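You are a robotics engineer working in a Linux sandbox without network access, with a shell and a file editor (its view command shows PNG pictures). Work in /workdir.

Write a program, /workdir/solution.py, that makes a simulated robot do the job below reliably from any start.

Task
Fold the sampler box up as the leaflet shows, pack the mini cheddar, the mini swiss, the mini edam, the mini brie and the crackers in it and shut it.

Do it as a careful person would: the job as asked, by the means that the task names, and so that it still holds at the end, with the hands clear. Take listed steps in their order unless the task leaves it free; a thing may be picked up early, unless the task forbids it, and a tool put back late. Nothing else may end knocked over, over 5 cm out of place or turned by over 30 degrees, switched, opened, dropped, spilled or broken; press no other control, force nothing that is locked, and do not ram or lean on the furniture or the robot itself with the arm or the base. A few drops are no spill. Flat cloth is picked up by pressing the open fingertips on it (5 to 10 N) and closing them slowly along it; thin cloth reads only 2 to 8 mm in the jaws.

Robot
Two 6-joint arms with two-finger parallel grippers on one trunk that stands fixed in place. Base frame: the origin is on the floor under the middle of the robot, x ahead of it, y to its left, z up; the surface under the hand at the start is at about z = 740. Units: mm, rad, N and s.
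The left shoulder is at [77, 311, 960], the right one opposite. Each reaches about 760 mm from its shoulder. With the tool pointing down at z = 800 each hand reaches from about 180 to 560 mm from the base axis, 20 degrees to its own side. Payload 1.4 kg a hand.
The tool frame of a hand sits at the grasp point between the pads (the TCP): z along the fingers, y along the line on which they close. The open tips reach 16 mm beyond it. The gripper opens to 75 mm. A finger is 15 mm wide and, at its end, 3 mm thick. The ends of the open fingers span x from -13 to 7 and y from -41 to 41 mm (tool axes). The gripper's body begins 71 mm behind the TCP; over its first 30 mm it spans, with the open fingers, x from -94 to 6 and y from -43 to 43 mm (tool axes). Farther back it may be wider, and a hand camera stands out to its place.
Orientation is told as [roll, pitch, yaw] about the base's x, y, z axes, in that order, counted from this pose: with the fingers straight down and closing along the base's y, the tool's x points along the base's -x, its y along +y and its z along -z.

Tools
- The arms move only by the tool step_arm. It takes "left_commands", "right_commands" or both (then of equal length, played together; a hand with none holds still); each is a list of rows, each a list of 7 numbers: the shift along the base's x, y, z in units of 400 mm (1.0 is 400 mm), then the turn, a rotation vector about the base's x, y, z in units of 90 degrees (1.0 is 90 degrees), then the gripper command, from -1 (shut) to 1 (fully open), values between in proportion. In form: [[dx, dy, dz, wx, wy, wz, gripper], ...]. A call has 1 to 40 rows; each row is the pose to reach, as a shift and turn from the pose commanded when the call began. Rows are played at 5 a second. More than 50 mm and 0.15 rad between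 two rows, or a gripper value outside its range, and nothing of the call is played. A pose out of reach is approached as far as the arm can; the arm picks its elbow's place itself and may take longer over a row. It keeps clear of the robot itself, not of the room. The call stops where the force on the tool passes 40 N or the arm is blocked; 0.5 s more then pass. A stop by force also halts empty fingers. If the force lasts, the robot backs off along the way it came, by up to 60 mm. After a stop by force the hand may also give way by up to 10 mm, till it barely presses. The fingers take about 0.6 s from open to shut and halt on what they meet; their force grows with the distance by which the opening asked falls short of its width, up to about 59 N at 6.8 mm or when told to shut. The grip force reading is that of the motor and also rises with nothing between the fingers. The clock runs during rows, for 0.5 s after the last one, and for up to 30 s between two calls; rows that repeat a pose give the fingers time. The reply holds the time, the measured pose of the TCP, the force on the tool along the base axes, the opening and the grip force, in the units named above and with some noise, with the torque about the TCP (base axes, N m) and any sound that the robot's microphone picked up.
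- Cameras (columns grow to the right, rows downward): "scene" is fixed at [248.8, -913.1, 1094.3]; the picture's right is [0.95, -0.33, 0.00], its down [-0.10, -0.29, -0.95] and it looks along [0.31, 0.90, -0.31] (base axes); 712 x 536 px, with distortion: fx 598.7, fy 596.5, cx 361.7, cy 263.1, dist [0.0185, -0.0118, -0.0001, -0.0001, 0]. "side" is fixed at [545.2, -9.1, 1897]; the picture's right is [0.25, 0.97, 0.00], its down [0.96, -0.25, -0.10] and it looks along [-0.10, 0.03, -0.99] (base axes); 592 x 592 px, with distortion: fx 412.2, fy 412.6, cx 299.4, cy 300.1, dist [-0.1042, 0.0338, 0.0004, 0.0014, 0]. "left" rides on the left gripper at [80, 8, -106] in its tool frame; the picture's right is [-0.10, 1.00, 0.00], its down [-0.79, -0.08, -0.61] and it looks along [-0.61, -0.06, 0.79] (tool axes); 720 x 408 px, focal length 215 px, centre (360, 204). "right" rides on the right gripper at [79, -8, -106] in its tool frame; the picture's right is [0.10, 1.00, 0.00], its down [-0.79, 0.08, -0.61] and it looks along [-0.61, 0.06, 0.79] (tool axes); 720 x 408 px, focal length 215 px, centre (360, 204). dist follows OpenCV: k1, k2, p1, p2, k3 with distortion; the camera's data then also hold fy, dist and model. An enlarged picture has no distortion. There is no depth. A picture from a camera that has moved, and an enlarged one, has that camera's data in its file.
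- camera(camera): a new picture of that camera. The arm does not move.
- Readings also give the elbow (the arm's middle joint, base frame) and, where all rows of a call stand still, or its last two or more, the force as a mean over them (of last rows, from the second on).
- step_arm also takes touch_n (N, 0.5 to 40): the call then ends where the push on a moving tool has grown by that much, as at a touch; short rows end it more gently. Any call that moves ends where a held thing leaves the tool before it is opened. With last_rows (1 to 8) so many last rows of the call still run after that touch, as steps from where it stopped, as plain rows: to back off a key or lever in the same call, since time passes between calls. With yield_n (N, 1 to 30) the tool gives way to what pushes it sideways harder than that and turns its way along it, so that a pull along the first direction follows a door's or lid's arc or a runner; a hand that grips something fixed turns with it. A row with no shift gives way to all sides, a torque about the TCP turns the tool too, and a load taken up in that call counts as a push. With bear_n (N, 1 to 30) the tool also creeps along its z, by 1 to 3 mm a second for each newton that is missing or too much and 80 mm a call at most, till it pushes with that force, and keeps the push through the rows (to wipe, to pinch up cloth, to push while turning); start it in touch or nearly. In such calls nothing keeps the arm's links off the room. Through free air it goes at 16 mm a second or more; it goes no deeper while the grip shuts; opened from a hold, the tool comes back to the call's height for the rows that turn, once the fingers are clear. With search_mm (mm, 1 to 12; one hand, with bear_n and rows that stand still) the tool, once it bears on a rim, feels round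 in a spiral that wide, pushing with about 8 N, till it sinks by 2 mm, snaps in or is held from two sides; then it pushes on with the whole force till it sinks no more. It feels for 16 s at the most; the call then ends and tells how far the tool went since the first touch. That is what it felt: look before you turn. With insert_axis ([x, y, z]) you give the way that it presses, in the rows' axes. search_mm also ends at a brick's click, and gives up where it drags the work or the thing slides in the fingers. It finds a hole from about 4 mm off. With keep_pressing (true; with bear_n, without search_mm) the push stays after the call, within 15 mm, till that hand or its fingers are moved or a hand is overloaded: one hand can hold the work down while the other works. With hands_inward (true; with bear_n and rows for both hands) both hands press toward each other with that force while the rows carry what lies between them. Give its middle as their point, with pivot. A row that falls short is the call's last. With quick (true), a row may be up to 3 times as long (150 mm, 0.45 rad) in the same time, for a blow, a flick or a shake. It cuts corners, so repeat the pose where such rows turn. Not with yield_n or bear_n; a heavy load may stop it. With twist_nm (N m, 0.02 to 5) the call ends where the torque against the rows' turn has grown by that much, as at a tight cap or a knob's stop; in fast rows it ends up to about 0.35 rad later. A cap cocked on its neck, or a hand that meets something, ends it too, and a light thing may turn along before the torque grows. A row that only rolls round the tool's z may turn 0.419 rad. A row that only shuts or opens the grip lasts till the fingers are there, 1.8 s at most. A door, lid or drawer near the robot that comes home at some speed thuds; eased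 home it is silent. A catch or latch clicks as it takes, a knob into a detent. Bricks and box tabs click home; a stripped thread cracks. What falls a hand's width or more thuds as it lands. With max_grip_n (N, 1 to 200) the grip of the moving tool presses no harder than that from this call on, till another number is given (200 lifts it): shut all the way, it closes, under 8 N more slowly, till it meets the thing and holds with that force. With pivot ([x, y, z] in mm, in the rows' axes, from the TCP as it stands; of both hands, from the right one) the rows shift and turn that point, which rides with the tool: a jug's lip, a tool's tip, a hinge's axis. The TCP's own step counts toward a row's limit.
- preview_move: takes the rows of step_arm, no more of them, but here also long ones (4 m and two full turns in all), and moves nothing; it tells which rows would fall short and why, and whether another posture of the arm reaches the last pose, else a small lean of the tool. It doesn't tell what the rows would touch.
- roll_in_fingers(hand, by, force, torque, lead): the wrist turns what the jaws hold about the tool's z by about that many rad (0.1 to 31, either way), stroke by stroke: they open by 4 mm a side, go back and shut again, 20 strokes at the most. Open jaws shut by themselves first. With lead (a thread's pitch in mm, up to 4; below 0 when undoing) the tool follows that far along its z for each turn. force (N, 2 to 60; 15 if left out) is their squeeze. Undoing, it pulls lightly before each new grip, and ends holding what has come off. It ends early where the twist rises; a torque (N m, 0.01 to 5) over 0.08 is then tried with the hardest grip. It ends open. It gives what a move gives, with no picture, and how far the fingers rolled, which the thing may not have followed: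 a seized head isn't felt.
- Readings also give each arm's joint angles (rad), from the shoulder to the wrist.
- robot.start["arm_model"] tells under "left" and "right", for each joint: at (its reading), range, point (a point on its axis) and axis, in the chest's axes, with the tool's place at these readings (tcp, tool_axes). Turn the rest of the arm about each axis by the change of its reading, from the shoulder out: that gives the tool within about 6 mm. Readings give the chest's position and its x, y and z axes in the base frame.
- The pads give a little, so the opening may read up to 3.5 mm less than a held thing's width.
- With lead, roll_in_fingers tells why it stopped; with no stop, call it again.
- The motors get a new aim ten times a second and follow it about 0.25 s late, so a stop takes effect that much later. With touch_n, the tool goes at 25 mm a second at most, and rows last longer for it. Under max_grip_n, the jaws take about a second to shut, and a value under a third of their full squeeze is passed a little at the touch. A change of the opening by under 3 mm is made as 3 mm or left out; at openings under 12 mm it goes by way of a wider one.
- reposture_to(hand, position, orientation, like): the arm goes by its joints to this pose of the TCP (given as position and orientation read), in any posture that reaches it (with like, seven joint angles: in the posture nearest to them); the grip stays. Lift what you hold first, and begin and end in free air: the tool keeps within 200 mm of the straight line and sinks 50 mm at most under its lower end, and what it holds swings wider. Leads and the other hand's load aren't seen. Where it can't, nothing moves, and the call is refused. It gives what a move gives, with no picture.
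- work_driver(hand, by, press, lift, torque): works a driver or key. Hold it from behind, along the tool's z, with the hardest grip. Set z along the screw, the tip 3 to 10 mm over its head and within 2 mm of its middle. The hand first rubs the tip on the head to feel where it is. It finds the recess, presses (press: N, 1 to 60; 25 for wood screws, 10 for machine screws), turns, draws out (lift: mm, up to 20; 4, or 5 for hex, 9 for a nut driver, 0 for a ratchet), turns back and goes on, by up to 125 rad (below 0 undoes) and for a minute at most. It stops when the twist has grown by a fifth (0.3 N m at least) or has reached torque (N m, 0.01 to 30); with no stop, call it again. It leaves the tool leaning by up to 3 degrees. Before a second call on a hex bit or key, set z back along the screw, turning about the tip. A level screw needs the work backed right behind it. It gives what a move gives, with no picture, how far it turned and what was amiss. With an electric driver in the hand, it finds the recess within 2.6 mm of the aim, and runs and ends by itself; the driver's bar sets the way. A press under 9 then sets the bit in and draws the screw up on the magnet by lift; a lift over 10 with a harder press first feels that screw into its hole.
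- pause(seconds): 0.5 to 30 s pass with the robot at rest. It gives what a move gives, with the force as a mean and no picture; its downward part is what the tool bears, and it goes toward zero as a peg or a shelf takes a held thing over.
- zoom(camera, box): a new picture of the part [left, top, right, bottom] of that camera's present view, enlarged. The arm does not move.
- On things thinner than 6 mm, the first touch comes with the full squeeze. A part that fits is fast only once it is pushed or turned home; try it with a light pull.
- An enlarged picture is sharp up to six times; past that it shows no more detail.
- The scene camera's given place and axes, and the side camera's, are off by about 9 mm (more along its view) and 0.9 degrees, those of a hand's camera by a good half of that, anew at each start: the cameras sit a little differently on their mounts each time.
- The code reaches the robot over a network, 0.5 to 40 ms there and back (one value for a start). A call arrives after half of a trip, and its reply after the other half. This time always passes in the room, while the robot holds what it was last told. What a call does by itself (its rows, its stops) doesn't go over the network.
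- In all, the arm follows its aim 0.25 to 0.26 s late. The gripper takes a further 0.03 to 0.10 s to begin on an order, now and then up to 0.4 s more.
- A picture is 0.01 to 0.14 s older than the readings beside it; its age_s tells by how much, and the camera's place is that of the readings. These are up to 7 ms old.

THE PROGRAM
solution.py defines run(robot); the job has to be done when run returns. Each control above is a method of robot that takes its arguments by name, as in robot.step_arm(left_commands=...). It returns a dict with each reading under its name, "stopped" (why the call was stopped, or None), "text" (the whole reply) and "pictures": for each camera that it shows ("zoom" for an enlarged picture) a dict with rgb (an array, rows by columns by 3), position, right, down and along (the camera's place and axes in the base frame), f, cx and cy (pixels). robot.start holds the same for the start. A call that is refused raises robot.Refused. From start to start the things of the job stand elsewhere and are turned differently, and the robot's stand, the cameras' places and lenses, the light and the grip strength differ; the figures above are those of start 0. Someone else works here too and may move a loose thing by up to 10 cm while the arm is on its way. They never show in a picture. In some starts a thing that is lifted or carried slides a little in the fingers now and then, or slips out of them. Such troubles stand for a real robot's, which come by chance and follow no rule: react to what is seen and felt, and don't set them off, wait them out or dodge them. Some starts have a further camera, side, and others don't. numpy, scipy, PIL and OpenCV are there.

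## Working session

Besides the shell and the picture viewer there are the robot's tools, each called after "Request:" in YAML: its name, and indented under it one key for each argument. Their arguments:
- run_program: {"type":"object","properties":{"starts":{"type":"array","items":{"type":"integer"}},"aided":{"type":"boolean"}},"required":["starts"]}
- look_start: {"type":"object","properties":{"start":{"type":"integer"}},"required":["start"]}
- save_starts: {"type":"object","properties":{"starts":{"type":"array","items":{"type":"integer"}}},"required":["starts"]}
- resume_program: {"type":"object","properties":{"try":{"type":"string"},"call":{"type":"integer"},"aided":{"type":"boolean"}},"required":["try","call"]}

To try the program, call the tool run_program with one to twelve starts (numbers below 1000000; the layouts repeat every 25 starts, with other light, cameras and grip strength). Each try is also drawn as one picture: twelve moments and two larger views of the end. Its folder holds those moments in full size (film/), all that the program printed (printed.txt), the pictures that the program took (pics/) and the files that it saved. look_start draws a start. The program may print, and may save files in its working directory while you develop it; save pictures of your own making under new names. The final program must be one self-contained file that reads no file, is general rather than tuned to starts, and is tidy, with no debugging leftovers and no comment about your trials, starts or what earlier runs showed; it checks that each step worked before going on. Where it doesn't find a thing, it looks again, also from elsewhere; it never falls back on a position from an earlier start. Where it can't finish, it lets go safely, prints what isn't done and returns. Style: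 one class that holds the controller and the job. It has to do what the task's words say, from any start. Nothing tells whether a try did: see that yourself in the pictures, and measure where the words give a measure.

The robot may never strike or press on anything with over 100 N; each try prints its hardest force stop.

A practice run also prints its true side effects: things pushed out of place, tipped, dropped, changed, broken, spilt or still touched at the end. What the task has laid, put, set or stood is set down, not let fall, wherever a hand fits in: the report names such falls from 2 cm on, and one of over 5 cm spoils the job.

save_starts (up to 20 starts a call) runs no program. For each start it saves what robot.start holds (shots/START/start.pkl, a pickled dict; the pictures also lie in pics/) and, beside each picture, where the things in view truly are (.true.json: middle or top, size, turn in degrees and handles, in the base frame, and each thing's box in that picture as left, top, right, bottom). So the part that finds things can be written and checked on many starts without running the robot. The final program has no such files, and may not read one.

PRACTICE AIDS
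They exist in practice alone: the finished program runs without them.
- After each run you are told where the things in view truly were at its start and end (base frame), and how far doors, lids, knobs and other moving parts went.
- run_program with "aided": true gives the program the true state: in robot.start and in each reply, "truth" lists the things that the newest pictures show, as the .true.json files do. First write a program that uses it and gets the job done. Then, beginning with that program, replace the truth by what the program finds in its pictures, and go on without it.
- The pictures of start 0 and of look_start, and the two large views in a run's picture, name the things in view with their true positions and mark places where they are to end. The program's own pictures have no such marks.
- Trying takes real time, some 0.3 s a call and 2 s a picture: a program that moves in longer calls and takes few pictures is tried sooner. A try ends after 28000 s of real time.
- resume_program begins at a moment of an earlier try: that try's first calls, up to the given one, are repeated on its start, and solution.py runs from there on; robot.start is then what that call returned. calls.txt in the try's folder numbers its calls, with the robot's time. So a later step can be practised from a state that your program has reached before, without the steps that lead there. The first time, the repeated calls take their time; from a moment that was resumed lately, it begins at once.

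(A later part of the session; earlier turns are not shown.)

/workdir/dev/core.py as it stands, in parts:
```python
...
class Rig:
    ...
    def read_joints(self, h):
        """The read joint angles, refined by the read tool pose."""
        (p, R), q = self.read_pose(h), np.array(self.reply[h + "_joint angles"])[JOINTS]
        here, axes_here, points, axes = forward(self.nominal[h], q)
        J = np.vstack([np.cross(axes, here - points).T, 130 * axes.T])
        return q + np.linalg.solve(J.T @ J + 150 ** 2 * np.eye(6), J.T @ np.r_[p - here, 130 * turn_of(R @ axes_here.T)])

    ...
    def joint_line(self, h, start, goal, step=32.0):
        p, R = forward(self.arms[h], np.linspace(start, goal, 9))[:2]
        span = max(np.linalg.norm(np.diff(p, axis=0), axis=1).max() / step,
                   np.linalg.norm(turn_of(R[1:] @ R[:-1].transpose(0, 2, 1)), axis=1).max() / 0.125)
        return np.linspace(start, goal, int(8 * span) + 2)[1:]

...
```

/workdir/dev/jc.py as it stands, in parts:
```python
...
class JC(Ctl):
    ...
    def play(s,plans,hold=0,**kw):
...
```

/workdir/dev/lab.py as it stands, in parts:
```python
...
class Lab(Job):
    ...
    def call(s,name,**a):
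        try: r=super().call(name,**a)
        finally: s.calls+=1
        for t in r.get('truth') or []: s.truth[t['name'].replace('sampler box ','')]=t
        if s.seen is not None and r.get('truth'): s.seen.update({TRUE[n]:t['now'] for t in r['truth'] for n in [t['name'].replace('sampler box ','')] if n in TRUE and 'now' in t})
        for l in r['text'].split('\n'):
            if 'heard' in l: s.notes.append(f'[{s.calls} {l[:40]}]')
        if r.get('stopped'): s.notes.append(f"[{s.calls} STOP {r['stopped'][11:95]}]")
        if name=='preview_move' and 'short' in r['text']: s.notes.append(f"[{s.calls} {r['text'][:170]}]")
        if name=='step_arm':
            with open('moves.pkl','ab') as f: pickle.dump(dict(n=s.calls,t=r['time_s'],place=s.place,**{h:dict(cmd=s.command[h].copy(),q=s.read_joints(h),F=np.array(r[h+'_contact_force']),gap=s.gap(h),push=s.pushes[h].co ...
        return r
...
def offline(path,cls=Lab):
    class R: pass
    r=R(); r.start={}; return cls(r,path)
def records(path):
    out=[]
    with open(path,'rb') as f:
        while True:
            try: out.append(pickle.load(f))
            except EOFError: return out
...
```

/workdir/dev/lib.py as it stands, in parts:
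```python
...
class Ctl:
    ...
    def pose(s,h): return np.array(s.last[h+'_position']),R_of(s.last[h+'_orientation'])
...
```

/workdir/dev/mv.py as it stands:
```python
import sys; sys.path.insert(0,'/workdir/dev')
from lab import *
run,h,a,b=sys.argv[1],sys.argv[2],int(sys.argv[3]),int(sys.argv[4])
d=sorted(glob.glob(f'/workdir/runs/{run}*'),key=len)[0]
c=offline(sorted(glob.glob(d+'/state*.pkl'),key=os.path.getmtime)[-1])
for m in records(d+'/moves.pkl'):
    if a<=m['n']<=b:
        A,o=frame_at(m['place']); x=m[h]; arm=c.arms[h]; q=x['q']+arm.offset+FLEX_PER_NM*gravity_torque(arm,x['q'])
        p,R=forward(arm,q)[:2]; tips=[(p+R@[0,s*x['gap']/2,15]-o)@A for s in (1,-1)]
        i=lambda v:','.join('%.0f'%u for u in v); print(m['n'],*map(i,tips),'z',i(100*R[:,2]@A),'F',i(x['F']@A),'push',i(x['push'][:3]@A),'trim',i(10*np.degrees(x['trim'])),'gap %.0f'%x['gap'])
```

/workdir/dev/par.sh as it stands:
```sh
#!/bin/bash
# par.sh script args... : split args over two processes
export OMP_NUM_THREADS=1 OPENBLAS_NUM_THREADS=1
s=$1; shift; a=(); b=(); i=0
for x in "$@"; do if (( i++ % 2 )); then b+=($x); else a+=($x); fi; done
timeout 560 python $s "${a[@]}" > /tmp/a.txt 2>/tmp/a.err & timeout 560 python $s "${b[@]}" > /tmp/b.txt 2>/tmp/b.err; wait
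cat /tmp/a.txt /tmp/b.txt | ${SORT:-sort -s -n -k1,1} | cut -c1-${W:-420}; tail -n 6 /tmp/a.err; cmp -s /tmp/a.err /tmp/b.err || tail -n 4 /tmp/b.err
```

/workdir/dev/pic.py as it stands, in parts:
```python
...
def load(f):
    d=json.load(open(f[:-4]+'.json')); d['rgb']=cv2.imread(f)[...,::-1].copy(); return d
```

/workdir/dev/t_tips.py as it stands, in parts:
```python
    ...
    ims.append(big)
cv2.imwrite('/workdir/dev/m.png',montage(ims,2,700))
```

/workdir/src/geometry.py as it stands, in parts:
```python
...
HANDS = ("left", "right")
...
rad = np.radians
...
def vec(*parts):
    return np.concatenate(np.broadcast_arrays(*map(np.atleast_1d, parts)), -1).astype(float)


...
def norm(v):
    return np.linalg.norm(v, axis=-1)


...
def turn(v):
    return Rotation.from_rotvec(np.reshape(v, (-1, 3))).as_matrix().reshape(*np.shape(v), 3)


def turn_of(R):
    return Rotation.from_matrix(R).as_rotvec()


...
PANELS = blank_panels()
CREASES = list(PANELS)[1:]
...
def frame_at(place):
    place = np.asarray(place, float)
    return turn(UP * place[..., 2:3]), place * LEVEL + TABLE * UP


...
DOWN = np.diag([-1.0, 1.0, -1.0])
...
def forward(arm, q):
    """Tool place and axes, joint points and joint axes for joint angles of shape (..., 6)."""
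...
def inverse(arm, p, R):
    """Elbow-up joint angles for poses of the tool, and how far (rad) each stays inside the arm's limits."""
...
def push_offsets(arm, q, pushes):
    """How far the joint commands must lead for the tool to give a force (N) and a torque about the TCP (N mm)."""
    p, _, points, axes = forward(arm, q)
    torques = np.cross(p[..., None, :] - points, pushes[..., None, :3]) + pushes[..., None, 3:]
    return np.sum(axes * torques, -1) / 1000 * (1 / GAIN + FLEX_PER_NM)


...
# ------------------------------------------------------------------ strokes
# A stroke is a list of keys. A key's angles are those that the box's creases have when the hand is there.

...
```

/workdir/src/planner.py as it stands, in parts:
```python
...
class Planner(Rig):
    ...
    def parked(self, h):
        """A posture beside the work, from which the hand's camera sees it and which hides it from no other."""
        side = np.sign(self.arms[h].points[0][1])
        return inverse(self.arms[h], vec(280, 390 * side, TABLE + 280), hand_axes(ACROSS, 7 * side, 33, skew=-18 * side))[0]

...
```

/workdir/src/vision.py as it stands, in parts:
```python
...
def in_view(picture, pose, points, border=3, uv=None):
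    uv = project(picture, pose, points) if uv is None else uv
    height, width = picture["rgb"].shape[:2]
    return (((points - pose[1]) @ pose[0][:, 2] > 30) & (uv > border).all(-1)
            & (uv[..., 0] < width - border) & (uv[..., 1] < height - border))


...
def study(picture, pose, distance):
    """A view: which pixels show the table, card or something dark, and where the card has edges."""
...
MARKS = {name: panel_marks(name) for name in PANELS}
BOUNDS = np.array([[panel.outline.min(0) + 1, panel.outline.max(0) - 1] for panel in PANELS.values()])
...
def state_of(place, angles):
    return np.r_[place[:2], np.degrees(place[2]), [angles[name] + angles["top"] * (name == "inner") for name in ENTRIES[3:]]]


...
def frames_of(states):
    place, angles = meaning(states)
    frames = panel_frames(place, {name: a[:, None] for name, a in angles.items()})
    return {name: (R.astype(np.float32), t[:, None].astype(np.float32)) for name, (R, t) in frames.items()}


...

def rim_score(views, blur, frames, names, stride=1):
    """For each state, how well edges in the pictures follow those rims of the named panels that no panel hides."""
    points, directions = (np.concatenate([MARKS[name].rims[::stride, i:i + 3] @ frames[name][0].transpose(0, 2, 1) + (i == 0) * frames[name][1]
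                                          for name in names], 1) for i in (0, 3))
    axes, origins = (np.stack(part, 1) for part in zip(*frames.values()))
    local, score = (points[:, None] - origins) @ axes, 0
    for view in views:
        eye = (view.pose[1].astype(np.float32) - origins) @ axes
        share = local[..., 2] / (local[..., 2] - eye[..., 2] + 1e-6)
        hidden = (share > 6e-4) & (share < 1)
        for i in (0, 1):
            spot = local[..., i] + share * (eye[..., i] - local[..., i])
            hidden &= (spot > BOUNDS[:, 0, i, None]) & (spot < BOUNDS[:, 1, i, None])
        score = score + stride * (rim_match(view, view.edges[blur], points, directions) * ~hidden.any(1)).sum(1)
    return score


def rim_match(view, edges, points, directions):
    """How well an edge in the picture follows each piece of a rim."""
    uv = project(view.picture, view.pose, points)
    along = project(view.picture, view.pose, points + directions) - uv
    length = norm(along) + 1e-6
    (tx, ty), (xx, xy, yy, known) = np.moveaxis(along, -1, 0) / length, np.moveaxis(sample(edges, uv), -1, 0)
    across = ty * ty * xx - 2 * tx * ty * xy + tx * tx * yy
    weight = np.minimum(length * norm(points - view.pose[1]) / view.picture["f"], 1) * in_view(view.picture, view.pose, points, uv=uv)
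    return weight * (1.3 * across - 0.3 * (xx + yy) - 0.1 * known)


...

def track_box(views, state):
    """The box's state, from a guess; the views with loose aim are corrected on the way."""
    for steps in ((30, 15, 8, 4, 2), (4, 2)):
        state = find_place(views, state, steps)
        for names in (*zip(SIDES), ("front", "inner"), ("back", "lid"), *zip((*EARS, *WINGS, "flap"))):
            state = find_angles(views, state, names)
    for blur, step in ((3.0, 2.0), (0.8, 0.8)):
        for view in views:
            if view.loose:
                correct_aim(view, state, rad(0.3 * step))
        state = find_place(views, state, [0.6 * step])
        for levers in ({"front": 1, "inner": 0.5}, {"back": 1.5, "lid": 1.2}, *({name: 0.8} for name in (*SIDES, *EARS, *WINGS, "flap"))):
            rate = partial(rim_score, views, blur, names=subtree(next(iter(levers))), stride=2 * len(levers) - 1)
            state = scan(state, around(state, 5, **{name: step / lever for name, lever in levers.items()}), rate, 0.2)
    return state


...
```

```bash
cd /workdir
sed -n 83,88p runs/090_start11/calls.txt | cut -c1-300
cat > solution.py <<'E'
import sys; sys.path.insert(0,'/workdir/dev')
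from lab import *
def run(robot):
    c=Lab(robot); h='right'
    def mean(tag):
        q0=c.command[h].copy(); L=[]
        for s in (1,-1):
            c.play({h:(np.array([q0+s*rad(4)]*2+[q0+s*rad(2),q0]),75.)},2); L.append(np.degrees(q0-c.read_joints(h)))
        m=rad(np.mean(L,0)); (p,R),(p0,R0)=forward(c.nominal[h],q0-m)[:2],forward(c.nominal[h],q0)[:2]
        print(tag,'lags',*L,'dp',p0-p,'dR',np.degrees(turn_of(R0@R.T)))
    def sync():
        q=c.command[h]; p,R=forward(c.nominal[h],q)[:2]; t=c.reply['time_s']
        r=c.call('reposture_to',hand=h,position=p.tolist(),orientation=Rotation.from_matrix(R@DOWN).as_euler('xyz').tolist(),like=np.insert(q,2,0).tolist())
        print('sync dt %.1f'%(r['time_s']-t),'lag',np.degrees(q-c.read_joints(h)),r['text'][:200].replace('\n',' | '))
    c.play({h:(c.joint_line(h,c.command[h],c.parked(h)),75.)},2); mean('start'); mean('again')
    sync(); mean('synced')
    robot.step_arm(right_commands=[[.025,.01,-.015,.02,0,.01,1]]); mean('spoilt')
    sync(); mean('synced'); sync(); mean('synced')
    q=inverse(c.arms[h],vec(520,-200,900),DOWN)[0]; c.play({h:(c.joint_line(h,c.command[h],q),75.)},2); mean('far'); sync(); mean('synced')
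    print(c.call('preview_move',right_commands=[[0,0,0,0,0,0,1]])['text'])
    print(c.call('preview_move',right_commands=[[1,0,0,0,0,0,1]])['text'])
E
```

```text
83 83.8 s step_arm
84 83.8 s preview_move
85 85.9 s step_arm
86 85.9 s zoom
87 85.9 s zoom
88 85.9 s preview_move
```

Request:
run_program:
  starts: [11]
  aided: true

```text
start 11: the program crashed; ended at 28 s after 31 calls; force stops 0; side effects: none; picture: runs/091_start11/film.png
truly, at the start (base frame, mm): sampler box middle [418.0, 6.0, 741.0], turned -168.0 degrees; mini cheddar middle [612.0, 175.0, 751.0], turned -37.0 degrees; sampler box inside top [418.0, 4.0, 743.0], turned -168.0 degrees; mini swiss middle [495.0, -439.0, 751.0], turned -144.0 degrees; mini edam middle [639.0, 376.0, 751.0], turned 49.0 degrees; mini brie middle [384.0, 341.0, 751.0], turned 163.0 degrees; crackers middle [702.0, -331.0, 751.0], turned 104.0 degrees; sampler box right front ear middle [270.0, 104.0, 741.0], turned to -0.0 degrees (shut 90.0, open 0.0); sampler box wall top middle [384.0, 160.0, 741.0], turned to -0.0 degrees (shut 90.0, open 0.0); sampler box front wall middle [390.0, 131.0, 741.0], turned to -0.0 degrees (shut 90.0, open 0.0); sampler box inner wall middle [378.0, 189.0, 741.0], turned to 0.0 degrees (shut 90.0, open 0.0); sampler box right side middle [298.0, -21.0, 741.0], turned to 0.0 degrees (shut 90.0, open 0.0); sampler box left front ear middle [511.0, 157.0, 741.0], turned to -0.0 degrees (shut 90.0, open 0.0); sampler box left side middle [538.0, 32.0, 741.0], turned to 0.0 degrees (shut 90.0, open 0.0); sampler box right lid wing middle [362.0, -268.0, 741.0], turned to 0.0 degrees (shut 90.0, open 0.0); sampler box right back ear middle [325.0, -145.0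, 741.0], turned to 0.0 degrees (shut 90.0, open 0.0)
truly, at the end (base frame, mm): sampler box middle [418.0, 6.0, 741.0], turned -168.0 degrees; mini cheddar middle [612.0, 175.0, 751.0], turned -37.0 degrees; sampler box inside top [418.0, 4.0, 743.0], turned -168.0 degrees; mini swiss middle [495.0, -439.0, 751.0], turned -144.0 degrees; mini edam middle [639.0, 376.0, 751.0], turned 49.0 degrees; mini brie middle [384.0, 341.0, 751.0], turned 163.0 degrees; crackers middle [702.0, -331.0, 751.0], turned 104.0 degrees; sampler box right front ear middle [270.0, 104.0, 741.0], turned to -0.0 degrees (shut 90.0, open 0.0); sampler box wall top middle [384.0, 160.0, 741.0], turned to -0.0 degrees (shut 90.0, open 0.0); sampler box front wall middle [390.0, 131.0, 741.0], turned to -0.0 degrees (shut 90.0, open 0.0); sampler box inner wall middle [378.0, 189.0, 741.0], turned to 0.0 degrees (shut 90.0, open 0.0); sampler box right side middle [298.0, -21.0, 741.0], turned to 0.0 degrees (shut 90.0, open 0.0); sampler box left front ear middle [511.0, 157.0, 741.0], turned to -0.0 degrees (shut 90.0, open 0.0); sampler box right lid wing middle [362.0, -268.0, 741.0], turned to 0.0 degrees (shut 90.0, open 0.0); sampler box left side middle [538.0, 32.0, 741.0], turned to 0.0 degrees (shut 90.0, open 0.0); sampler box right back ear middle [325.0, -145.0, 741.0], turned to 0.0 degrees (shut 90.0, open 0.0)
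truly, parts that move: sampler box right front ear turns from 90 (shut) to 0 (open) degrees: -0 at the start, -0 to -0 on the way, -0 at the end; sampler box wall top turns from 90 (shut) to 0 (open) degrees: -0 at the start, -0 to -0 on the way, -0 at the end; sampler box front wall turns from 90 (shut) to 0 (open) degrees: -0 at the start, -0 to -0 on the way, -0 at the end; sampler box inner wall turns from 90 (shut) to 0 (open) degrees: 0 at the start, 0 to 0 on the way, 0 at the end; sampler box right side turns from 90 (shut) to 0 (open) degrees: 0 at the start, 0 to 0 on the way, 0 at the end; sampler box left front ear turns from 90 (shut) to 0 (open) degrees: -0 at the start, -0 to -0 on the way, -0 at the end; sampler box left side turns from 90 (shut) to 0 (open) degrees: 0 at the start, 0 to 0 on the way, 0 at the end; sampler box right lid wing turns from 90 (shut) to 0 (open) degrees: 0 at the start, 0 to 0 on the way, 0 at the end
start lags [-0.5 -1.  -0.9 -0.2 -1.1 -0.8] [0.2 0.7 0.8 0.4 0.7 0.5] dp [-0.4 -0.   0.7] dR [ 0.  -0.2  0. ]
again lags [-0.3 -1.  -0.4 -0.8 -1.  -0.7] [ 0.8 -0.3  1.3  0.7  0.6  1. ] dp [-1.1  2.6  0.5] dR [ 0.  -0.3  0.2]
sync dt 0.8 lag [ 0.4 -0.3  0.6  0.7  0.6  0.6] time_s: 10.6 | left_position: [306.8, 128.7, 949.2] | left_orientation: [-0.011, 0.007, -0.01] | left_contact_force: [0.1, -0.3, 0.0] | left_torque: [-0.02, 0.01, 0.04] | left_finger_gap: 75.1 | left_finger_force
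synced lags [-0.3 -0.4 -1.1 -0.9 -0.9 -0.5] [-0.5  0.7  0.6  1.   0.2 -0.2] dp [ 0.4 -1.4  0.9] dR [ 0.1 -0.3 -0. ]
spoilt lags [-2.3 -2.5 -0.7  0.8  0.2 -2. ] [-1.1 -1.4  0.9  1.9  2.  -0.3] dp [-10.1  -6.    4.9] dR [-1.7 -0.2 -1. ]
sync dt 0.7 lag [-0.4 -0.9  0.8  0.8  1.1 -0.4] time_s: 19.7 | left_position: [306.7, 128.7, 949.2] | left_orientation: [-0.011, 0.007, -0.01] | left_contact_force: [-0.2, 0.6, 0.8] | left_torque: [-0.02, 0.0, -0.01] | left_finger_gap: 75.1 | left_finger_force
synced lags [-0.2 -0.4 -1.3 -0.7 -0.9 -0.3] [0.7 0.4 0.8 0.6 0.9 1. ] dp [1.1 0.6 1.3] dR [-0.  -0.2 -0. ]
sync dt 0.8 lag [0.4 0.4 0.8 0.5 0.8 0.8] time_s: 24.3 | left_position: [306.7, 128.7, 949.2] | left_orientation: [-0.011, 0.007, -0.01] | left_contact_force: [0.0, 0.1, -0.4] | left_torque: [0.03, -0.02, -0.03] | left_finger_gap: 75.1 | left_finger_forc
synced lags [-0.3  0.  -1.6 -0.8 -1.  -0.2] [-0.2  0.4  0.4  1.3  0.6  0.2] dp [ 0.7 -1.3  2.2] dR [ 0.  -0.2 -0.2]
Traceback (most recent call last):
  File "solution.py", line 19, in run
    q=inverse(c.arms[h],vec(520,-200,900),DOWN)[0]; c.play({h:(c.joint_line(h,c.command[h],q),75.)},2); mean('far'); sync(); mean('synced')
                                                    ~~~~~~^^^^^^^^^^^^^^^^^^^^^^^^^^^^^^^^^^^^^^^^^^^^
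  File "/workdir/src/rig.py", line 123, in play
    raise Setback("the arm has no room for its move")
geometry.Setback: the arm has no room for its move
```

```bash
cd /workdir/runs; for s in 0 1 5 11 16 17 24; do echo "== $s"; grep -B1 "SETBACK\|blocked" 090_start$s/log.txt | grep -v "^--" | sed "s/stopped in //; s/the commanded pose.*'attempt',//; s/\['attempt', //; s/the force on the tool passed its limit at/F/g; s/(the readings are from.*'attempt',//; s/Setback//; s/the hand is //; s/ hand)/)/g; s/the arm was //g" | cut -c1-150 | head -24; done
```

```text
== 0
@288 t=240 lift the side- 2.3 l3.2 alo=-80,fli=1,pit=15
   SETBACK 325 ('row 9 (left): F 40 N  'lift', 'follow', 'play'] [325 STOP row 9 (left): F 40 N (the readings are ]
@414 t=327 fold the front ear- 3.1 l0.9 lea=0,pit=0,fli=-1,ske=0 | r1.7 spo=[__50_-115],hea=144,pit=30
   SETBACK 439 ('held off its way') 'fold_ear', 'begin', 'approach', 'approach'] [settle 33]
@534 t=424 fold the back ear- 3.1 r1.0 lea=0,pit=-15,fli=1,ske=0 | l1.0 spo=[_50_115],hea=96,pit=30
   SETBACK 544 ('the arm has no room for its move') 'fold_ear', 'begin', 'follow', 'play'] [544 left hand would fall short: row 8, 9 (row 8: the arm w
@550 t=436 fold the back ear- 2.5 r1.0 lea=0,pit=-15,fli=1,ske=0 | l1.0 spo=[_50_115],hea=96,pit=30
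   SETBACK 560 ('the arm has no room for its move') 'fold_ear', 'begin', 'follow', 'play'] [560 left hand would fall short: row 8, 9 (row 8: the arm w
@566 t=449 fold the back ear- 3.0 r1.0 lea=0,pit=-15,fli=1,ske=0 | l1.0 spo=[_50_115],hea=96,pit=30
   SETBACK 576 ('the arm has no room for its move') 'fold_ear', 'begin', 'follow', 'play'] [576 left hand would fall short: row 8, 9 (row 8: the arm w
@582 t=461 fold the back ear- 2.5 r1.0 lea=0,pit=-15,fli=1,ske=0 | l1.0 spo=[_50_115],hea=96,pit=30
   SETBACK 592 ('the arm has no room for its move') 'fold_ear', 'begin', 'follow', 'play'] [592 left hand would fall short: row 8, 9 (row 8: the arm w
== 1
@140 t=137 fold the side+ 3.4 l2.7 alo=-40,fli=1,ske=0,lea=28,pit=-15 | r4.9 spo=[-20__70],hea=168,pit=30
   SETBACK 181 ('row 2 (left): blocked (hand on something outside);  'fold', 'settle', 'follow', 'play'] [181 STOP row 2 (left): blocked (hand on some
@196 t=182 move the crackers 4.7 r3.9 pla=[_483_-387____2],gri=[-1__0] | r4.4 pla=[_479_-436____1],gri=[-1__0]
   SETBACK 205 ('crackers moved by 69') 'attempt', 'carry', 'arrive', 'confirm']
@260 t=227 move the swiss 4.6 r5.8 pla=[_366_-399___-2],gri=[1_0] | r5.2 pla=[_374_-496____1],gri=[1_0]
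   SETBACK 287 ('row 4 (right): F 40 N (the readings are from  'carry', 'set_down', 'follow', 'play'] [279 STOP row 4 (right): the held thing left the
== 5
@200 t=174 lift the side- 2.4 l2.7 alo=-80,fli=1,pit=15
   SETBACK 237 ('row 9 (left): F 40 N  'lift', 'follow', 'play'] [settle 4] [237 STOP row 9 (left): F 40 N (the readings are ]
@354 t=286 fold the side+ 2.7 r2.8 alo=40,fli=1,ske=0,lea=28,pit=30 | l3.4 spo=[-20_-70],hea=336,pit=30
   SETBACK 387 ('held off its way') ['advance', 'attempt', 'attempt', 'fold', 'follow']
@502 t=398 fold the front ear- 3.0 l1.2 lea=0,pit=0,fli=-1,ske=-15 | r1.9 spo=[__50_-115],hea=144,pit=30
   SETBACK 529 ('held off its way') ['advance', 'attempt', 'attempt', 'fold_ear', 'follow'] [settle 11]
@628 t=493 fold the front ear- 3.0 l0.9 lea=0,pit=0,fli=-1,ske=0 | r2.4 spo=[_50_-60],hea=192,pit=30
   SETBACK 653 ('held off its way') 'fold_ear', 'begin', 'approach', 'approach'] [settle 38]
@963 t=746 make way to lift the inner wall 3.8 l1.6 alo=-40,fli=-1,pit=-15
   SETBACK 982 ('held off its way') 'shift', 'begin', 'approach', 'approach'] [settle 16]
@1211 t=919 roll the front wall 4.1 l1.9 alo=0,fli=1,lea=45,pit=0 | r1.7 spo=[_0_60],hea=48,pit=0
   SETBACK 1264 ('held off its way') ['advance', 'attempt', 'attempt', 'roll', 'follow']
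@1279 t=968 roll the front wall 3.7 l2.4 alo=0,fli=1,lea=45,pit=0 | r3.7 spo=[-25__60],hea=192,pit=30
   SETBACK 1330 ('held off its way') ['advance', 'attempt', 'attempt', 'roll', 'follow']
@1345 t=1013 roll the front wall 3.7 l2.0 alo=-25,fli=1,lea=45,pit=0 | r2.0 spo=[_0_60],hea=144,pit=30
   SETBACK 1422 ('held off its way') ['advance', 'attempt', 'attempt', 'roll', 'follow'] [1404 STOP row 2 (left): the held thing left the tool; the co
@1675 t=1262 fold the wing- 2.8 r1.0 alo=243,fli=1,ske=0,lea=5,pit=0 | l1.5 spo=[_55_216],hea=288,pit=-15
   SETBACK 1726 ('held off its way') ['advance', 'attempt', 'attempt', 'fold', 'follow'] [settle 10]
@1875 t=1413 lift the wing+ 1.3 r1.2 alo=243,fli=1,pit=0
   SETBACK 1898 ('row 5 (right): blocked (hand on something outside);  'lift', 'follow', 'play'] [1898 STOP row 5 (right): blocked (hand on something 
@2325 t=1751 fold the back wall 3.3 r2.1 alo=30,fli=-1,ske=0,lea=45,pit=0 | l1.1 spo=[__0_-70],hea=96,pit=15
   SETBACK 2336 ('row 10 (left): F 41 N (the readings are from  'swing', 'begin', 'follow', 'play'] [2336 STOP row 10 (left): F 41 N (the readings are
== 11
@60 t=68 lift the side+ 3.4 r1.4 alo=80,fli=-1,pit=0
   SETBACK 85 ('row 5 (right): blocked (hand on something outside);  'lift', 'follow', 'play'] [85 STOP row 5 (right): blocked (hand on something outs
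@290 t=239 fold the side- 2.4 r1.6 alo=80,fli=-1,ske=0,lea=5,pit=30 | l1.4 spo=[55__0],hea=144,pit=-15
   SETBACK 315 ('held off its way') 'fold', 'begin', 'approach', 'approach'] [settle 26]
@374 t=310 fold the side- 2.0 r2.7 alo=80,fli=-1,ske=0,lea=5,pit=30 | l1.5 spo=[55__0],hea=144,pit=-15
   SETBACK 401 ('held off its way') 'fold', 'begin', 'approach', 'approach'] [settle 34]
@686 t=542 fold the back ear- 2.3 r1.0 lea=-10,pit=-15,fli=1,ske=15 | l1.0 spo=[_50_115],hea=96,pit=30
   SETBACK 696 ('the arm has no room for its move') 'fold_ear', 'begin', 'follow', 'play'] [696 left hand would fall short: row 9 (row 9: the arm woul
@822 t=638 fold the back ear+ 2.7 r1.0 lea=10,pit=30,fli=1,ske=0 | l1.1 spo=[-50__20],hea=24,pit=30
   SETBACK 855 ('held off its way') ['advance', 'attempt', 'attempt', 'fold_ear', 'follow'] [settle 13]
@1320 t=973 roll the front wall 4.1 l2.6 alo=0,fli=1,lea=45,pit=0 | r1.7 spo=[_0_60],hea=48,pit=0
   SETBACK 1375 ('held off its way') ['advance', 'attempt', 'attempt', 'roll', 'follow']
@1486 t=1085 lift the wing+ 2.6 r2.1 alo=243,fli=1,pit=0
   SETBACK 1509 ('held off its way') 'lift', 'begin', 'approach', 'approach'] [settle 15]
@1626 t=1188 lift the wing+ 2.1 r1.9 alo=243,fli=1,pit=0
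   SETBACK 1651 ('row 5 (right): blocked (hand on something outside);  'lift', 'follow', 'play'] [settle 10] [1651 STOP row 5 (right): blocked (hand o
@2100 t=1525 fold the back wall 3.3 r2.5 alo=0,fli=-1,ske=0,lea=55,pit=0 | l2.0 spo=[__0_-50],hea=0,pit=30
   SETBACK 2125 ('held off its way') 'swing', 'begin', 'approach', 'approach'] [settle 14]
@2204 t=1597 fold the back wall -inf 
   SETBACK 2209 ('no way to fold the back wall') ['work', 'work', 'advance', 'attempt', 'attempt']
== 16
@60 t=69 lift the side+ 3.5 r2.9 alo=-40,fli=1,pit=30
   SETBACK 95 ('row 5 (right): blocked (hand on something outside);  'lift', 'follow', 'play'] [95 STOP row 5 (right): blocked (hand on something outs
== 17
@96 t=99 fold the side- 3.1 r2.7 alo=-80,fli=1,ske=0,lea=28,pit=30 | l2.7 spo=[55_35],hea=48,pit=30
   SETBACK 149 ('held off its way') ['advance', 'attempt', 'attempt', 'fold', 'follow']
@164 t=148 fold the side- 3.0 r2.7 alo=-80,fli=1,ske=0,lea=28,pit=30 | l2.7 spo=[55_35],hea=48,pit=30
   SETBACK 195 ('held off its way') ['advance', 'attempt', 'attempt', 'fold', 'follow']
@210 t=188 fold the side- 2.4 r3.7 alo=-40,fli=1,ske=0,lea=28,pit=30 | l2.7 spo=[55_70],hea=48,pit=30
   SETBACK 237 ('held off its way') ['advance', 'attempt', 'attempt', 'fold', 'follow']
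@252 t=224 fold the side- 2.7 l3.7 alo=40,fli=-1,ske=0,lea=28,pit=30 | r2.4 spo=[_55_-70],hea=144,pit=30
   SETBACK 283 ('held off its way') ['advance', 'attempt', 'attempt', 'fold', 'follow']
== 24
@180 t=152 move the edam 4.5 l4.8 pla=[370_284___3],gri=[-1__0] | l4.7 pla=[412_414__-1],gri=[-1__0]
   SETBACK 219 ('row 4 (left): the held thing left the tool;  'carry', 'follow', 'play'] [203 STOP row 4 (left): the held thing left the tool; the com
@997 t=726 roll the front wall 4.0 l2.7 alo=25,fli=1,lea=45,pit=0 | r2.5 spo=[25_60],hea=168,pit=30
   SETBACK 1052 ('held off its way') ['advance', 'attempt', 'attempt', 'roll', 'follow']
@1673 t=1222 fold the back wall 3.8 r2.0 alo=30,fli=-1,ske=0,lea=45,pit=0 | l1.2 spo=[__0_-70],hea=96,pit=0
   SETBACK 1684 ('row 9 (left): F 42 N (the readings are from a 'swing', 'begin', 'follow', 'play'] [1684 STOP row 9 (left): F 42 N (the readings are 
```

```bash
cd /workdir/dev; cat > el4.py <<'E'
from lab import *
rows=[]
for d in sorted(glob.glob('/workdir/runs/090*')):
    M=records(d+'/moves.pkl'); c=offline(sorted(glob.glob(d+'/state*.pkl'),key=os.path.getmtime)[-1]); S=int(d.split('start')[1])
    for i,(a,b) in enumerate(zip(M,M[1:])):
        for h in HANDS:
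            cmd,q=b[h]['cmd'],a[h]['q']
            if (S,a['n']) in ((1,181),(5,1898),(11,85),(11,1651),(16,95)) and norm(a[h]['push'][:3])>0 and h==('left' if S==1 else 'right'):
                q0=M[i-1][h]['q']; cmd=a[h]['cmd']+push_offsets(c.arms[h],q0,a[h]['push']-M[i-1][h]['push']); (p,R),(p0,R0)=forward(c.nominal[h],q)[:2],forward(c.nominal[h],cmd)[:2]
                print('blocked',S,a['n'],'push',a[h]['push'][:3],M[i-1][h]['push'][:3],'dp',p0-p,'dR %.1f'%np.degrees(norm(turn_of(R0@R.T))),'lag',np.degrees(cmd-q),'moved',p-forward(c.nominal[h],q0)[0],'F',a[h]['F'])
            elif np.abs(cmd-a[h]['cmd']).max()>1e-4:
                (p,R),(p0,R0)=forward(c.nominal[h],q)[:2],forward(c.nominal[h],cmd)[:2]; rows.append([S,a['n'],norm(p-p0),np.degrees(norm(turn_of(R0@R.T))),*np.degrees(cmd-q),norm(a[h]['F'])])
R=np.array(rows); print(R[np.argsort(-R[:,2])][:8]); print(R[np.argsort(-R[:,3])][:8]); print(R[np.argsort(-R[:,-1])][:5])
E
python el4.py; python mv.py 090_start16 right 72 96
```

```text
blocked 1 181 push [  7.2  -1.1 -13.6] [  7.2  -1.1 -13.6] dp [58.6  2.8  1.1] dR 14.0 lag [  0.1   3.9  -1.1 -16.3   4.7   2. ] moved [-0.1 -1.6  4.9] F [-1.1  1.8  5.7]
blocked 11 85 push [  0.   0. -27.] [  0.   0. -27.] dp [-79.2 -64.5 -43.1] dR 19.0 lag [-0.2  6.7  6.9  4.7  5.2 -0. ] moved [9.1 7.6 6. ] F [-0.9 -0.9  3.2]
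blocked 11 1651 push [  0.   0. -27.] [0. 0. 0.] dp [-41.9   0.5 -42.5] dR 12.4 lag [ 0.1  9.4 -0.6 -0.1 -8.8  0.4] moved [-0.3 -0.3  0. ] F [-1.6  1.6  8.7]
blocked 16 95 push [  0.   0. -27.] [  0.   0. -27.] dp [ -96.1 -113.6  -87.1] dR 29.3 lag [ 0.3  8.3  8.3 12.4  0.6  1.2] moved [8.2 6.9 7. ] F [-1.5 -0.8  6.7]
blocked 5 1898 push [  0.   0. -27.] [  0.   0. -27.] dp [-43.3  -6.8 -24.4] dR 11.9 lag [-1.2  4.   3.1 -0.5 -9.9 -0.4] moved [5.3 1.6 2.9] F [-3.3  0.6  5.6]
[[  16.    85.   183.5   31.7    0.3   11.2    6.4   13.7   -0.3    1.7   30.9]
 [  16.    87.   176.3   30.9   -0.5   11.     5.6   14.1    0.1    0.9   30. ]
 [  16.    93.   161.6   28.6    0.1    8.6    6.3   13.3    0.     1.8   24.8]
 [  16.   335.   159.3   27.6    0.3    6.1    5.3   15.9    1.1    1.4   18.5]
 [  11.  1713.   159.1   26.4   -0.3    8.7    4.4   13.2   -0.2    0.1   18.8]
 [  16.   343.   158.4   27.4    0.1    6.1    5.2   15.8    0.6    1.5   16.4]
 [  17.   175.   158.3   26.4   -0.1    8.     5.4   13.1    0.9   -0.2   20.4]
 [  16.   351.   157.9   27.5   -0.     6.     5.1   16.1    0.1    1.4   17.1]]
[[ 16.   85.  183.5  31.7   0.3  11.2   6.4  13.7  -0.3   1.7  30.9]
 [ 16.   87.  176.3  30.9  -0.5  11.    5.6  14.1   0.1   0.9  30. ]
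 [ 16.   93.  161.6  28.6   0.1   8.6   6.3  13.3   0.    1.8  24.8]
 [ 11.  631.  147.4  28.1  -0.8  10.2   0.9  16.9  -2.3  -0.3  23.6]
 [ 16.  335.  159.3  27.6   0.3   6.1   5.3  15.9   1.1   1.4  18.5]
 [ 17.   77.  149.5  27.5  -0.    8.3   5.4  13.2   3.1   1.4  24.3]
 [ 16.  351.  157.9  27.5  -0.    6.    5.1  16.1   0.1   1.4  17.1]
 [ 16.  343.  158.4  27.4   0.1   6.1   5.2  15.8   0.6   1.5  16.4]]
[[  24.   842.    77.9   12.6    0.9    7.9    3.4    0.9    2.9    0.2   34.2]
 [  24.   840.    85.2   13.9   -0.2    8.1    4.1    1.1    3.4   -1.9   34.2]
 [   5.  1656.   104.7   10.7   -0.6   10.9    2.5   -6.2   -7.8   -0.4   33.5]
 [  16.   129.   114.6   18.7    0.3    8.9    5.     3.8   -5.2    1.2   33.2]
 [  24.   832.    82.9   13.5   -0.5    8.     3.9    0.9    4.3   -1.4   33.1]]
73 157,-46,8 82,-46,11 z -4,-50,-87 F 2,0,2 push 0,0,0 trim -3,1,-8,-1,-1,-1 gap 75
75 158,-45,8 83,-45,11 z -4,-50,-86 F -0,-3,-1 push 0,0,0 trim -3,-3,-1,-5,-1,-1 gap 75
77 158,-42,10 83,-42,14 z -5,-50,-87 F -2,-4,-2 push 0,0,0 trim -3,-6,-0,-4,-0,-2 gap 75
79 157,-47,13 82,-47,17 z -4,-51,-86 F 2,3,0 push 0,0,0 trim -3,-3,-6,-0,-3,-2 gap 75
81 158,-46,10 83,-46,14 z -4,-50,-86 F 0,0,1 push 0,0,0 trim -3,-1,-2,-1,-3,-1 gap 75
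83 158,-45,5 83,-45,8 z -4,-50,-86 F 1,-0,5 push 0,0,0 trim -3,-2,1,-3,-3,-2 gap 75
85 164,-35,-6 89,-35,-5 z -2,-48,-88 F -2,0,31 push 0,0,-27 trim -3,-2,1,-3,-3,-2 gap 75
87 155,-34,-6 89,-34,-5 z -2,-46,-89 F 2,1,30 push 0,0,-27 trim -3,-2,1,-3,-3,-2 gap 66
89 130,-39,14 92,-38,2 z 25,-50,-83 F -2,0,25 push 0,0,-23 trim -3,-2,1,-3,-3,-2 gap 41
91 162,-44,18 88,-44,8 z 12,-50,-86 F 0,-1,5 push 0,0,-4 trim -3,-2,1,-3,-3,-2 gap 74
93 167,-34,-2 92,-35,-0 z -1,-48,-88 F -1,-2,25 push 0,0,-27 trim -3,-2,1,-3,-3,-2 gap 74
95 154,-43,5 92,-44,7 z -2,-49,-87 F 1,1,7 push 0,0,-27 trim -3,-2,1,-3,-3,-2 gap 62
```

```bash
cd /workdir; python - <<'E'
p='/workdir/src/vision.py'; s=open(p).read()
a=s.index("def rim_score("); b=s.index("def rim_match(")
s=s[:a]+'''def rims_of(frames, names, stride=1):
    """For each state, points on the named panels' rims and the rims' directions."""
    return [np.concatenate([MARKS[name].rims[::stride, i:i + 3] @ frames[name][0].transpose(0, 2, 1) + (i == 0) * frames[name][1]
                            for name in names], 1) for i in (0, 3)]


def in_sight(views, frames, points):
    """For each view, which of the points no panel hides."""
    axes, origins = (np.stack(part, 1) for part in zip(*frames.values()))
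    local = (points[:, None] - origins) @ axes
    for view in views:
        eye = (view.pose[1].astype(np.float32) - origins) @ axes
        share = local[..., 2] / (local[..., 2] - eye[..., 2] + 1e-6)
        hidden = (share > 6e-4) & (share < 1)
        for i in (0, 1):
            spot = local[..., i] + share * (eye[..., i] - local[..., i])
            hidden &= (spot > BOUNDS[:, 0, i, None]) & (spot < BOUNDS[:, 1, i, None])
        yield ~hidden.any(1)


def rim_score(views, blur, frames, names, stride=1):
    """For each state, how well edges in the pictures follow the named panels' rims."""
    points, directions = rims_of(frames, names, stride)
    return stride * sum((rim_match(view, view.edges[blur], points, directions) * shown).sum(1)
                        for view, shown in zip(views, in_sight(views, frames, points)))


'''+s[b:]
s=s.replace('''def track_box(views, state):''','''def fit_to_box(view, state, pivot, chance):
    """The shift, and the turn about a pivot, that the box seems to have in a close view, and the share of its rims that then match."""
    frames = frames_of(state[None])
    points, directions = rims_of(frames, PANELS)
    shown = next(in_sight([view], frames, points)) & in_view(view.picture, view.pose, points) & (norm(points - pivot) < 330)
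    points, directions = points[shown] - pivot, directions[shown]
    if len(points) < 40:
        return np.zeros(6), 0.0
    weights, scales = 1 / (0.5 + norm(points) / 200), np.r_[3, 3, 3, rad([0.8] * 3)]
    mean, spread_ = np.zeros(6), np.eye(6)
    for blur in [3.0] * 5 + [0.8] * 9:
        trials = chance.multivariate_normal(mean, spread_, 120)
        axes = turn(trials[:, 3:] * scales[3:]).transpose(0, 2, 1)
        match = rim_match(view, view.edges[blur], points @ axes + (pivot + trials[:, :3] * scales[:3])[:, None], directions @ axes)
        best = np.argsort(0.7 * (trials ** 2).sum(1) - match @ weights)[:24]
        spread_ = 0.3 * spread_ + 0.7 * (trials[best] - mean).T @ (trials[best] - mean) / len(best)
        mean = trials[best].mean(0)
    return mean * scales, match[best].mean()


def track_box(views, state):''').replace("spread_","cloud")
open(p,'w').write(s)
E
cd dev; cat > hf.py <<'E'
from data import *
D=pickle.load(open('itm.pkl','rb')); rng=np.random.default_rng(0); E=[]
for s in map(int,sys.argv[1:]):
    d=D[s]; st=pickle.load(open(f'/workdir/shots/{s}/start.pkl','rb'))
    for h in HANDS:
        if h not in d['poses']: continue
        R,t=d['poses'][h]; pivot=t+R@vec(0,20,200); p=st['pictures'][h]; dist=norm(t-frame_at(d['place'])[1])
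        if dist>420: continue
        x=np.r_[rng.normal(0,2.5,3),rng.normal(0,.012,3)]; S=turn(x[3:])
        v=study({**p,'rgb':np.clip(p['rgb']*d['gains'][h],0,255).astype(np.uint8)},(S@R,S@(t-pivot)+pivot+x[:3]),dist)
        t0=time.process_time(); y,m=fit_to_box(v,state_of(d['place'],dict.fromkeys(CREASES,0.)),pivot,rng); e=y-x; E.append([*e[:3],*np.degrees(e[3:]),m,time.process_time()-t0])
        if norm(e[:3])>2: print(s,h,x[:3],np.array(E[-1]),m)
E=np.array(E); np.set_printoptions(precision=2); print(999,len(E),np.median(abs(E),0),np.percentile(abs(E),90,axis=0),E.mean(0))
E
./par.sh hf.py $(seq 0 24)
```

```text
2 left [ 0.3 -0.3  1.6] [-0.2  2.9  0.2  0.   0.2  0.2  0.4  0.1] 0.3656508802417386
4 left [-1.5 -2.1 -2.1] [ 0.5  4.5  0.8 -0.4  0.3  0.2  0.4  0.1] 0.40031969923108235
5 left [ 0.3 -0.3  1.6] [-0.7  1.9 -2.   0.   0.1  0.1  0.4  0.1] 0.4449930872681993
6 left [ 0.8 -1.6  1.4] [ 0.3  3.5  0.3 -0.2  0.2  0.1  0.4  0.1] 0.4304784115596763
8 left [-2.8 -0.3 -1.8] [2.5 1.4 1.3 0.5 0.8 0.1 0.4 0.1] 0.4048505595316968
11 left [-1.5 -2.1 -2.1] [-1.3  2.  -0.7 -0.  -0.   0.1  0.5  0.1] 0.48725448310949865
20 left [ 1.6  1.  -3.2] [-3.6 -0.6 -0.1 -0.4 -0.5 -0.   0.4  0.2] 0.3763788849338144
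22 left [ 2.1 -0.2 -3.3] [-0.7  3.7  0.3 -0.3 -0.   0.2  0.4  0.1] 0.42779400115488525
999 7 [0.5  2.85 0.29 0.36 0.28 0.14 0.4  0.14] [2.91 4.02 1.   0.46 0.63 0.2  0.43 0.15] [-0.16  2.17  0.31 -0.04  0.17  0.12  0.4   0.13]
999 2 [1.01 1.99 1.36 0.03 0.04 0.08 0.47 0.11] [1.27 2.02 1.85 0.04 0.06 0.1  0.48 0.11] [-1.01  1.99 -1.36  0.01  0.03  0.08  0.47  0.11]
```

```bash
cd /workdir/dev; python mv.py 090_start24 left 1018 1052 | cut -d' ' -f1-3,6-9,12-; echo; python mv.py 090_start24 left 1088 1136 | cut -d' ' -f1-3,6-9,12-; grep -A2 "^@997" ../runs/090_start24/log.txt | tail -1; grep -B1 "^@997" ../runs/090_start24/log.txt | head -1; echo; python mv.py 090_start17 right 118 149 | cut -d' ' -f1-3,6-; head -8 ../runs/090_start17/log.txt | cut -c1-150
```

```text
1018 25,-217,9 25,-166,60 F -2,-1,-1 push 0,0,0 gap 72
1020 25,-217,11 25,-166,62 F -3,-1,-2 push 0,0,0 gap 72
1022 26,-203,18 26,-158,63 F -1,-2,-2 push 0,0,0 gap 64
1024 24,-190,22 24,-148,64 F -2,-3,-0 push -0,0,-0 gap 60
1026 24,-178,25 24,-135,67 F -3,-2,-1 push -0,2,-1 gap 60
1028 25,-167,28 25,-124,70 F -1,-2,-1 push -0,2,-2 gap 60
1030 25,-155,32 25,-115,73 F -2,-2,-1 push -0,3,-2 gap 57
1032 25,-145,35 25,-107,74 F -3,-3,-1 push -0,3,-2 gap 54
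1034 26,-129,41 26,-93,77 F -2,-2,-0 push -0,3,-2 gap 51
1036 26,-118,44 26,-86,76 F -2,-4,0 push 0,4,-1 gap 45
1038 26,-106,47 26,-73,78 F -2,-4,1 push -0,5,-1 gap 45
1040 26,-101,47 26,-65,74 F -1,-6,1 push -0,6,-1 gap 45
1042 25,-101,44 25,-61,64 F 0,-5,3 push 0,4,-3 gap 45
1044 25,-101,42 25,-58,54 F 3,-3,6 push -0,3,-4 gap 45
1046 25,-103,45 25,-58,49 F 3,-2,10 push 0,2,-5 gap 45
1048 25,-101,47 25,-59,47 F 3,-4,16 push 0,2,-5 gap 42
1050 25,-101,46 25,-59,47 F 2,-5,21 push 0,2,-5 gap 42
1052 25,-101,45 25,-60,45 F -0,-5,25 push -0,2,-6 gap 41

1088 -4,-179,32 -4,-128,83 F 1,1,-1 push 0,0,0 gap 72
1090 -1,-179,32 -0,-127,83 F -3,-1,-1 push 0,0,0 gap 72
1092 2,-159,34 1,-117,77 F -3,-1,-1 push 0,0,0 gap 60
1094 -1,-145,35 -1,-105,75 F -2,-2,-0 push -0,3,-2 gap 57
1096 -0,-150,34 -0,-110,75 F -3,-0,-0 push -0,3,-2 gap 57
1098 -0,-138,37 -0,-102,73 F -2,-2,0 push -0,3,-2 gap 51
1100 1,-124,41 1,-90,75 F -3,-2,-1 push -0,4,-1 gap 48
1102 1,-113,44 1,-81,75 F -2,-3,0 push 0,4,-1 gap 45
1104 1,-103,44 1,-67,72 F -2,-4,1 push 0,6,-1 gap 45
1106 1,-102,44 0,-63,66 F -0,-4,1 push -0,5,-2 gap 45
1108 -0,-102,40 -0,-60,56 F 2,-1,1 push -0,3,-4 gap 45
1110 -1,-103,39 -1,-59,47 F 2,-1,2 push 0,2,-5 gap 45
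1112 -1,-102,40 -1,-57,41 F 3,-2,2 push 0,2,-5 gap 45
1114 -0,-103,32 -0,-61,32 F -0,0,3 push 0,2,-6 gap 42
1116 -0,-103,25 -0,-64,25 F -0,-1,5 push -0,3,-7 gap 39
1118 0,-103,20 0,-69,20 F -0,-1,7 push -0,3,-7 gap 35
1120 1,-103,13 1,-68,13 F 2,-3,7 push -0,3,-7 gap 35
1122 1,-103,12 1,-79,12 F -4,-1,6 push -0,3,0 gap 24
1124 1,-104,10 1,-80,10 F -0,0,1 push -0,3,0 gap 24
1126 1,-101,11 1,-77,11 F 0,2,-1 push -0,3,0 gap 23
1128 1,-99,10 1,-76,10 F -1,-0,3 push -0,3,0 gap 23
1130 -1,-103,9 -0,-87,9 F -1,-0,-1 push -0,3,2 gap 16
1132 -0,-103,9 -0,-87,9 F 2,-0,0 push -0,3,2 gap 16
1134 -1,-103,9 -0,-87,9 F 0,-1,0 push -0,3,2 gap 16
1136 -1,-103,9 -0,-87,9 F -0,-0,0 push -0,3,2 gap 16
   -> (426,93,179) front=52 inner=21 s+=89 
   -> (426,94,179) off [ -6. -12.  -1.] front=27 top=54 inner=9 

119 -157,-75,10 -92,-75,46 F -1,1,0 push 0,0,0 trim -0,-3,-5,-3,-3,-2 gap 75
121 -161,-75,8 -94,-75,42 F -1,-1,0 push 0,0,0 trim -0,-1,-5,-2,-3,1 gap 75
123 -119,-73,42 -60,-73,75 F -5,0,-3 push 4,0,3 trim -0,-0,-5,-4,-3,0 gap 68
125 -97,-75,49 -45,-76,74 F -7,-0,-3 push 6,0,1 trim -0,-0,-5,-4,-3,0 gap 58
127 -95,-74,51 -50,-74,73 F -4,-2,-4 push 6,0,1 trim 2,-2,-5,11,-5,2 gap 50
129 -96,-73,51 -51,-73,73 F -1,0,-3 push 6,0,1 trim 4,-4,-0,19,-6,7 gap 50
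131 -89,-75,52 -47,-75,68 F -7,-1,-1 push 6,-0,-1 trim 7,-5,3,26,-7,10 gap 44
133 -87,-75,52 -48,-75,67 F -6,0,2 push 6,-0,-1 trim 3,-0,-0,34,-14,8 gap 42
135 -87,-75,52 -48,-75,67 F -2,-0,2 push 6,-0,-1 trim 2,2,4,34,-19,6 gap 42
137 -79,-74,48 -39,-74,61 F -6,-1,2 push 6,-0,-2 trim 3,3,7,34,-16,9 gap 42
139 -79,-75,48 -39,-75,61 F -5,-1,3 push 6,-0,-2 trim 2,5,5,43,-17,8 gap 42
141 -79,-76,47 -40,-76,60 F -2,0,3 push 6,-0,-2 trim 2,5,7,48,-16,8 gap 42
143 -80,-76,43 -40,-76,55 F -4,1,3 push 5,-0,-3 trim 2,5,8,53,-14,10 gap 42
145 -86,-77,33 -44,-76,40 F -5,0,4 push 5,-0,-4 trim 1,6,4,59,-12,8 gap 42
147 -89,-78,32 -48,-78,38 F -5,2,-2 push 5,-0,-4 trim -0,4,0,46,-4,7 gap 42
149 -88,-78,32 -47,-78,38 F -4,2,-1 push 5,-0,-4 trim -2,-2,-3,25,6,6 gap 42
survey t=65 (494,-56,2) errors [1.3 1.4 1.  0.9 1.2 1.  1.5 0.7 0.7 0.5 0.5] table [ 258. -592.  980.  680.]
  bias [0.9 2.5] 0.09
   -> (494,-56,2) 
@60 t=65 lift the side- 3.1 l3.1 alo=40,fli=-1,pit=30
   -> (492,-54,2) s-=16 
@96 t=99 fold the side- 3.1 r2.7 alo=-80,fli=1,ske=0,lea=28,pit=30 | l2.7 spo=[55_35],hea=48,pit=30
   SETBACK 149 Setback('the hand is held off its way') ['advance', 'attempt', 'attempt', 'fold', 'follow']
   -> (495,-55,3) off [ 3. -1.  1.] s-=61 
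```

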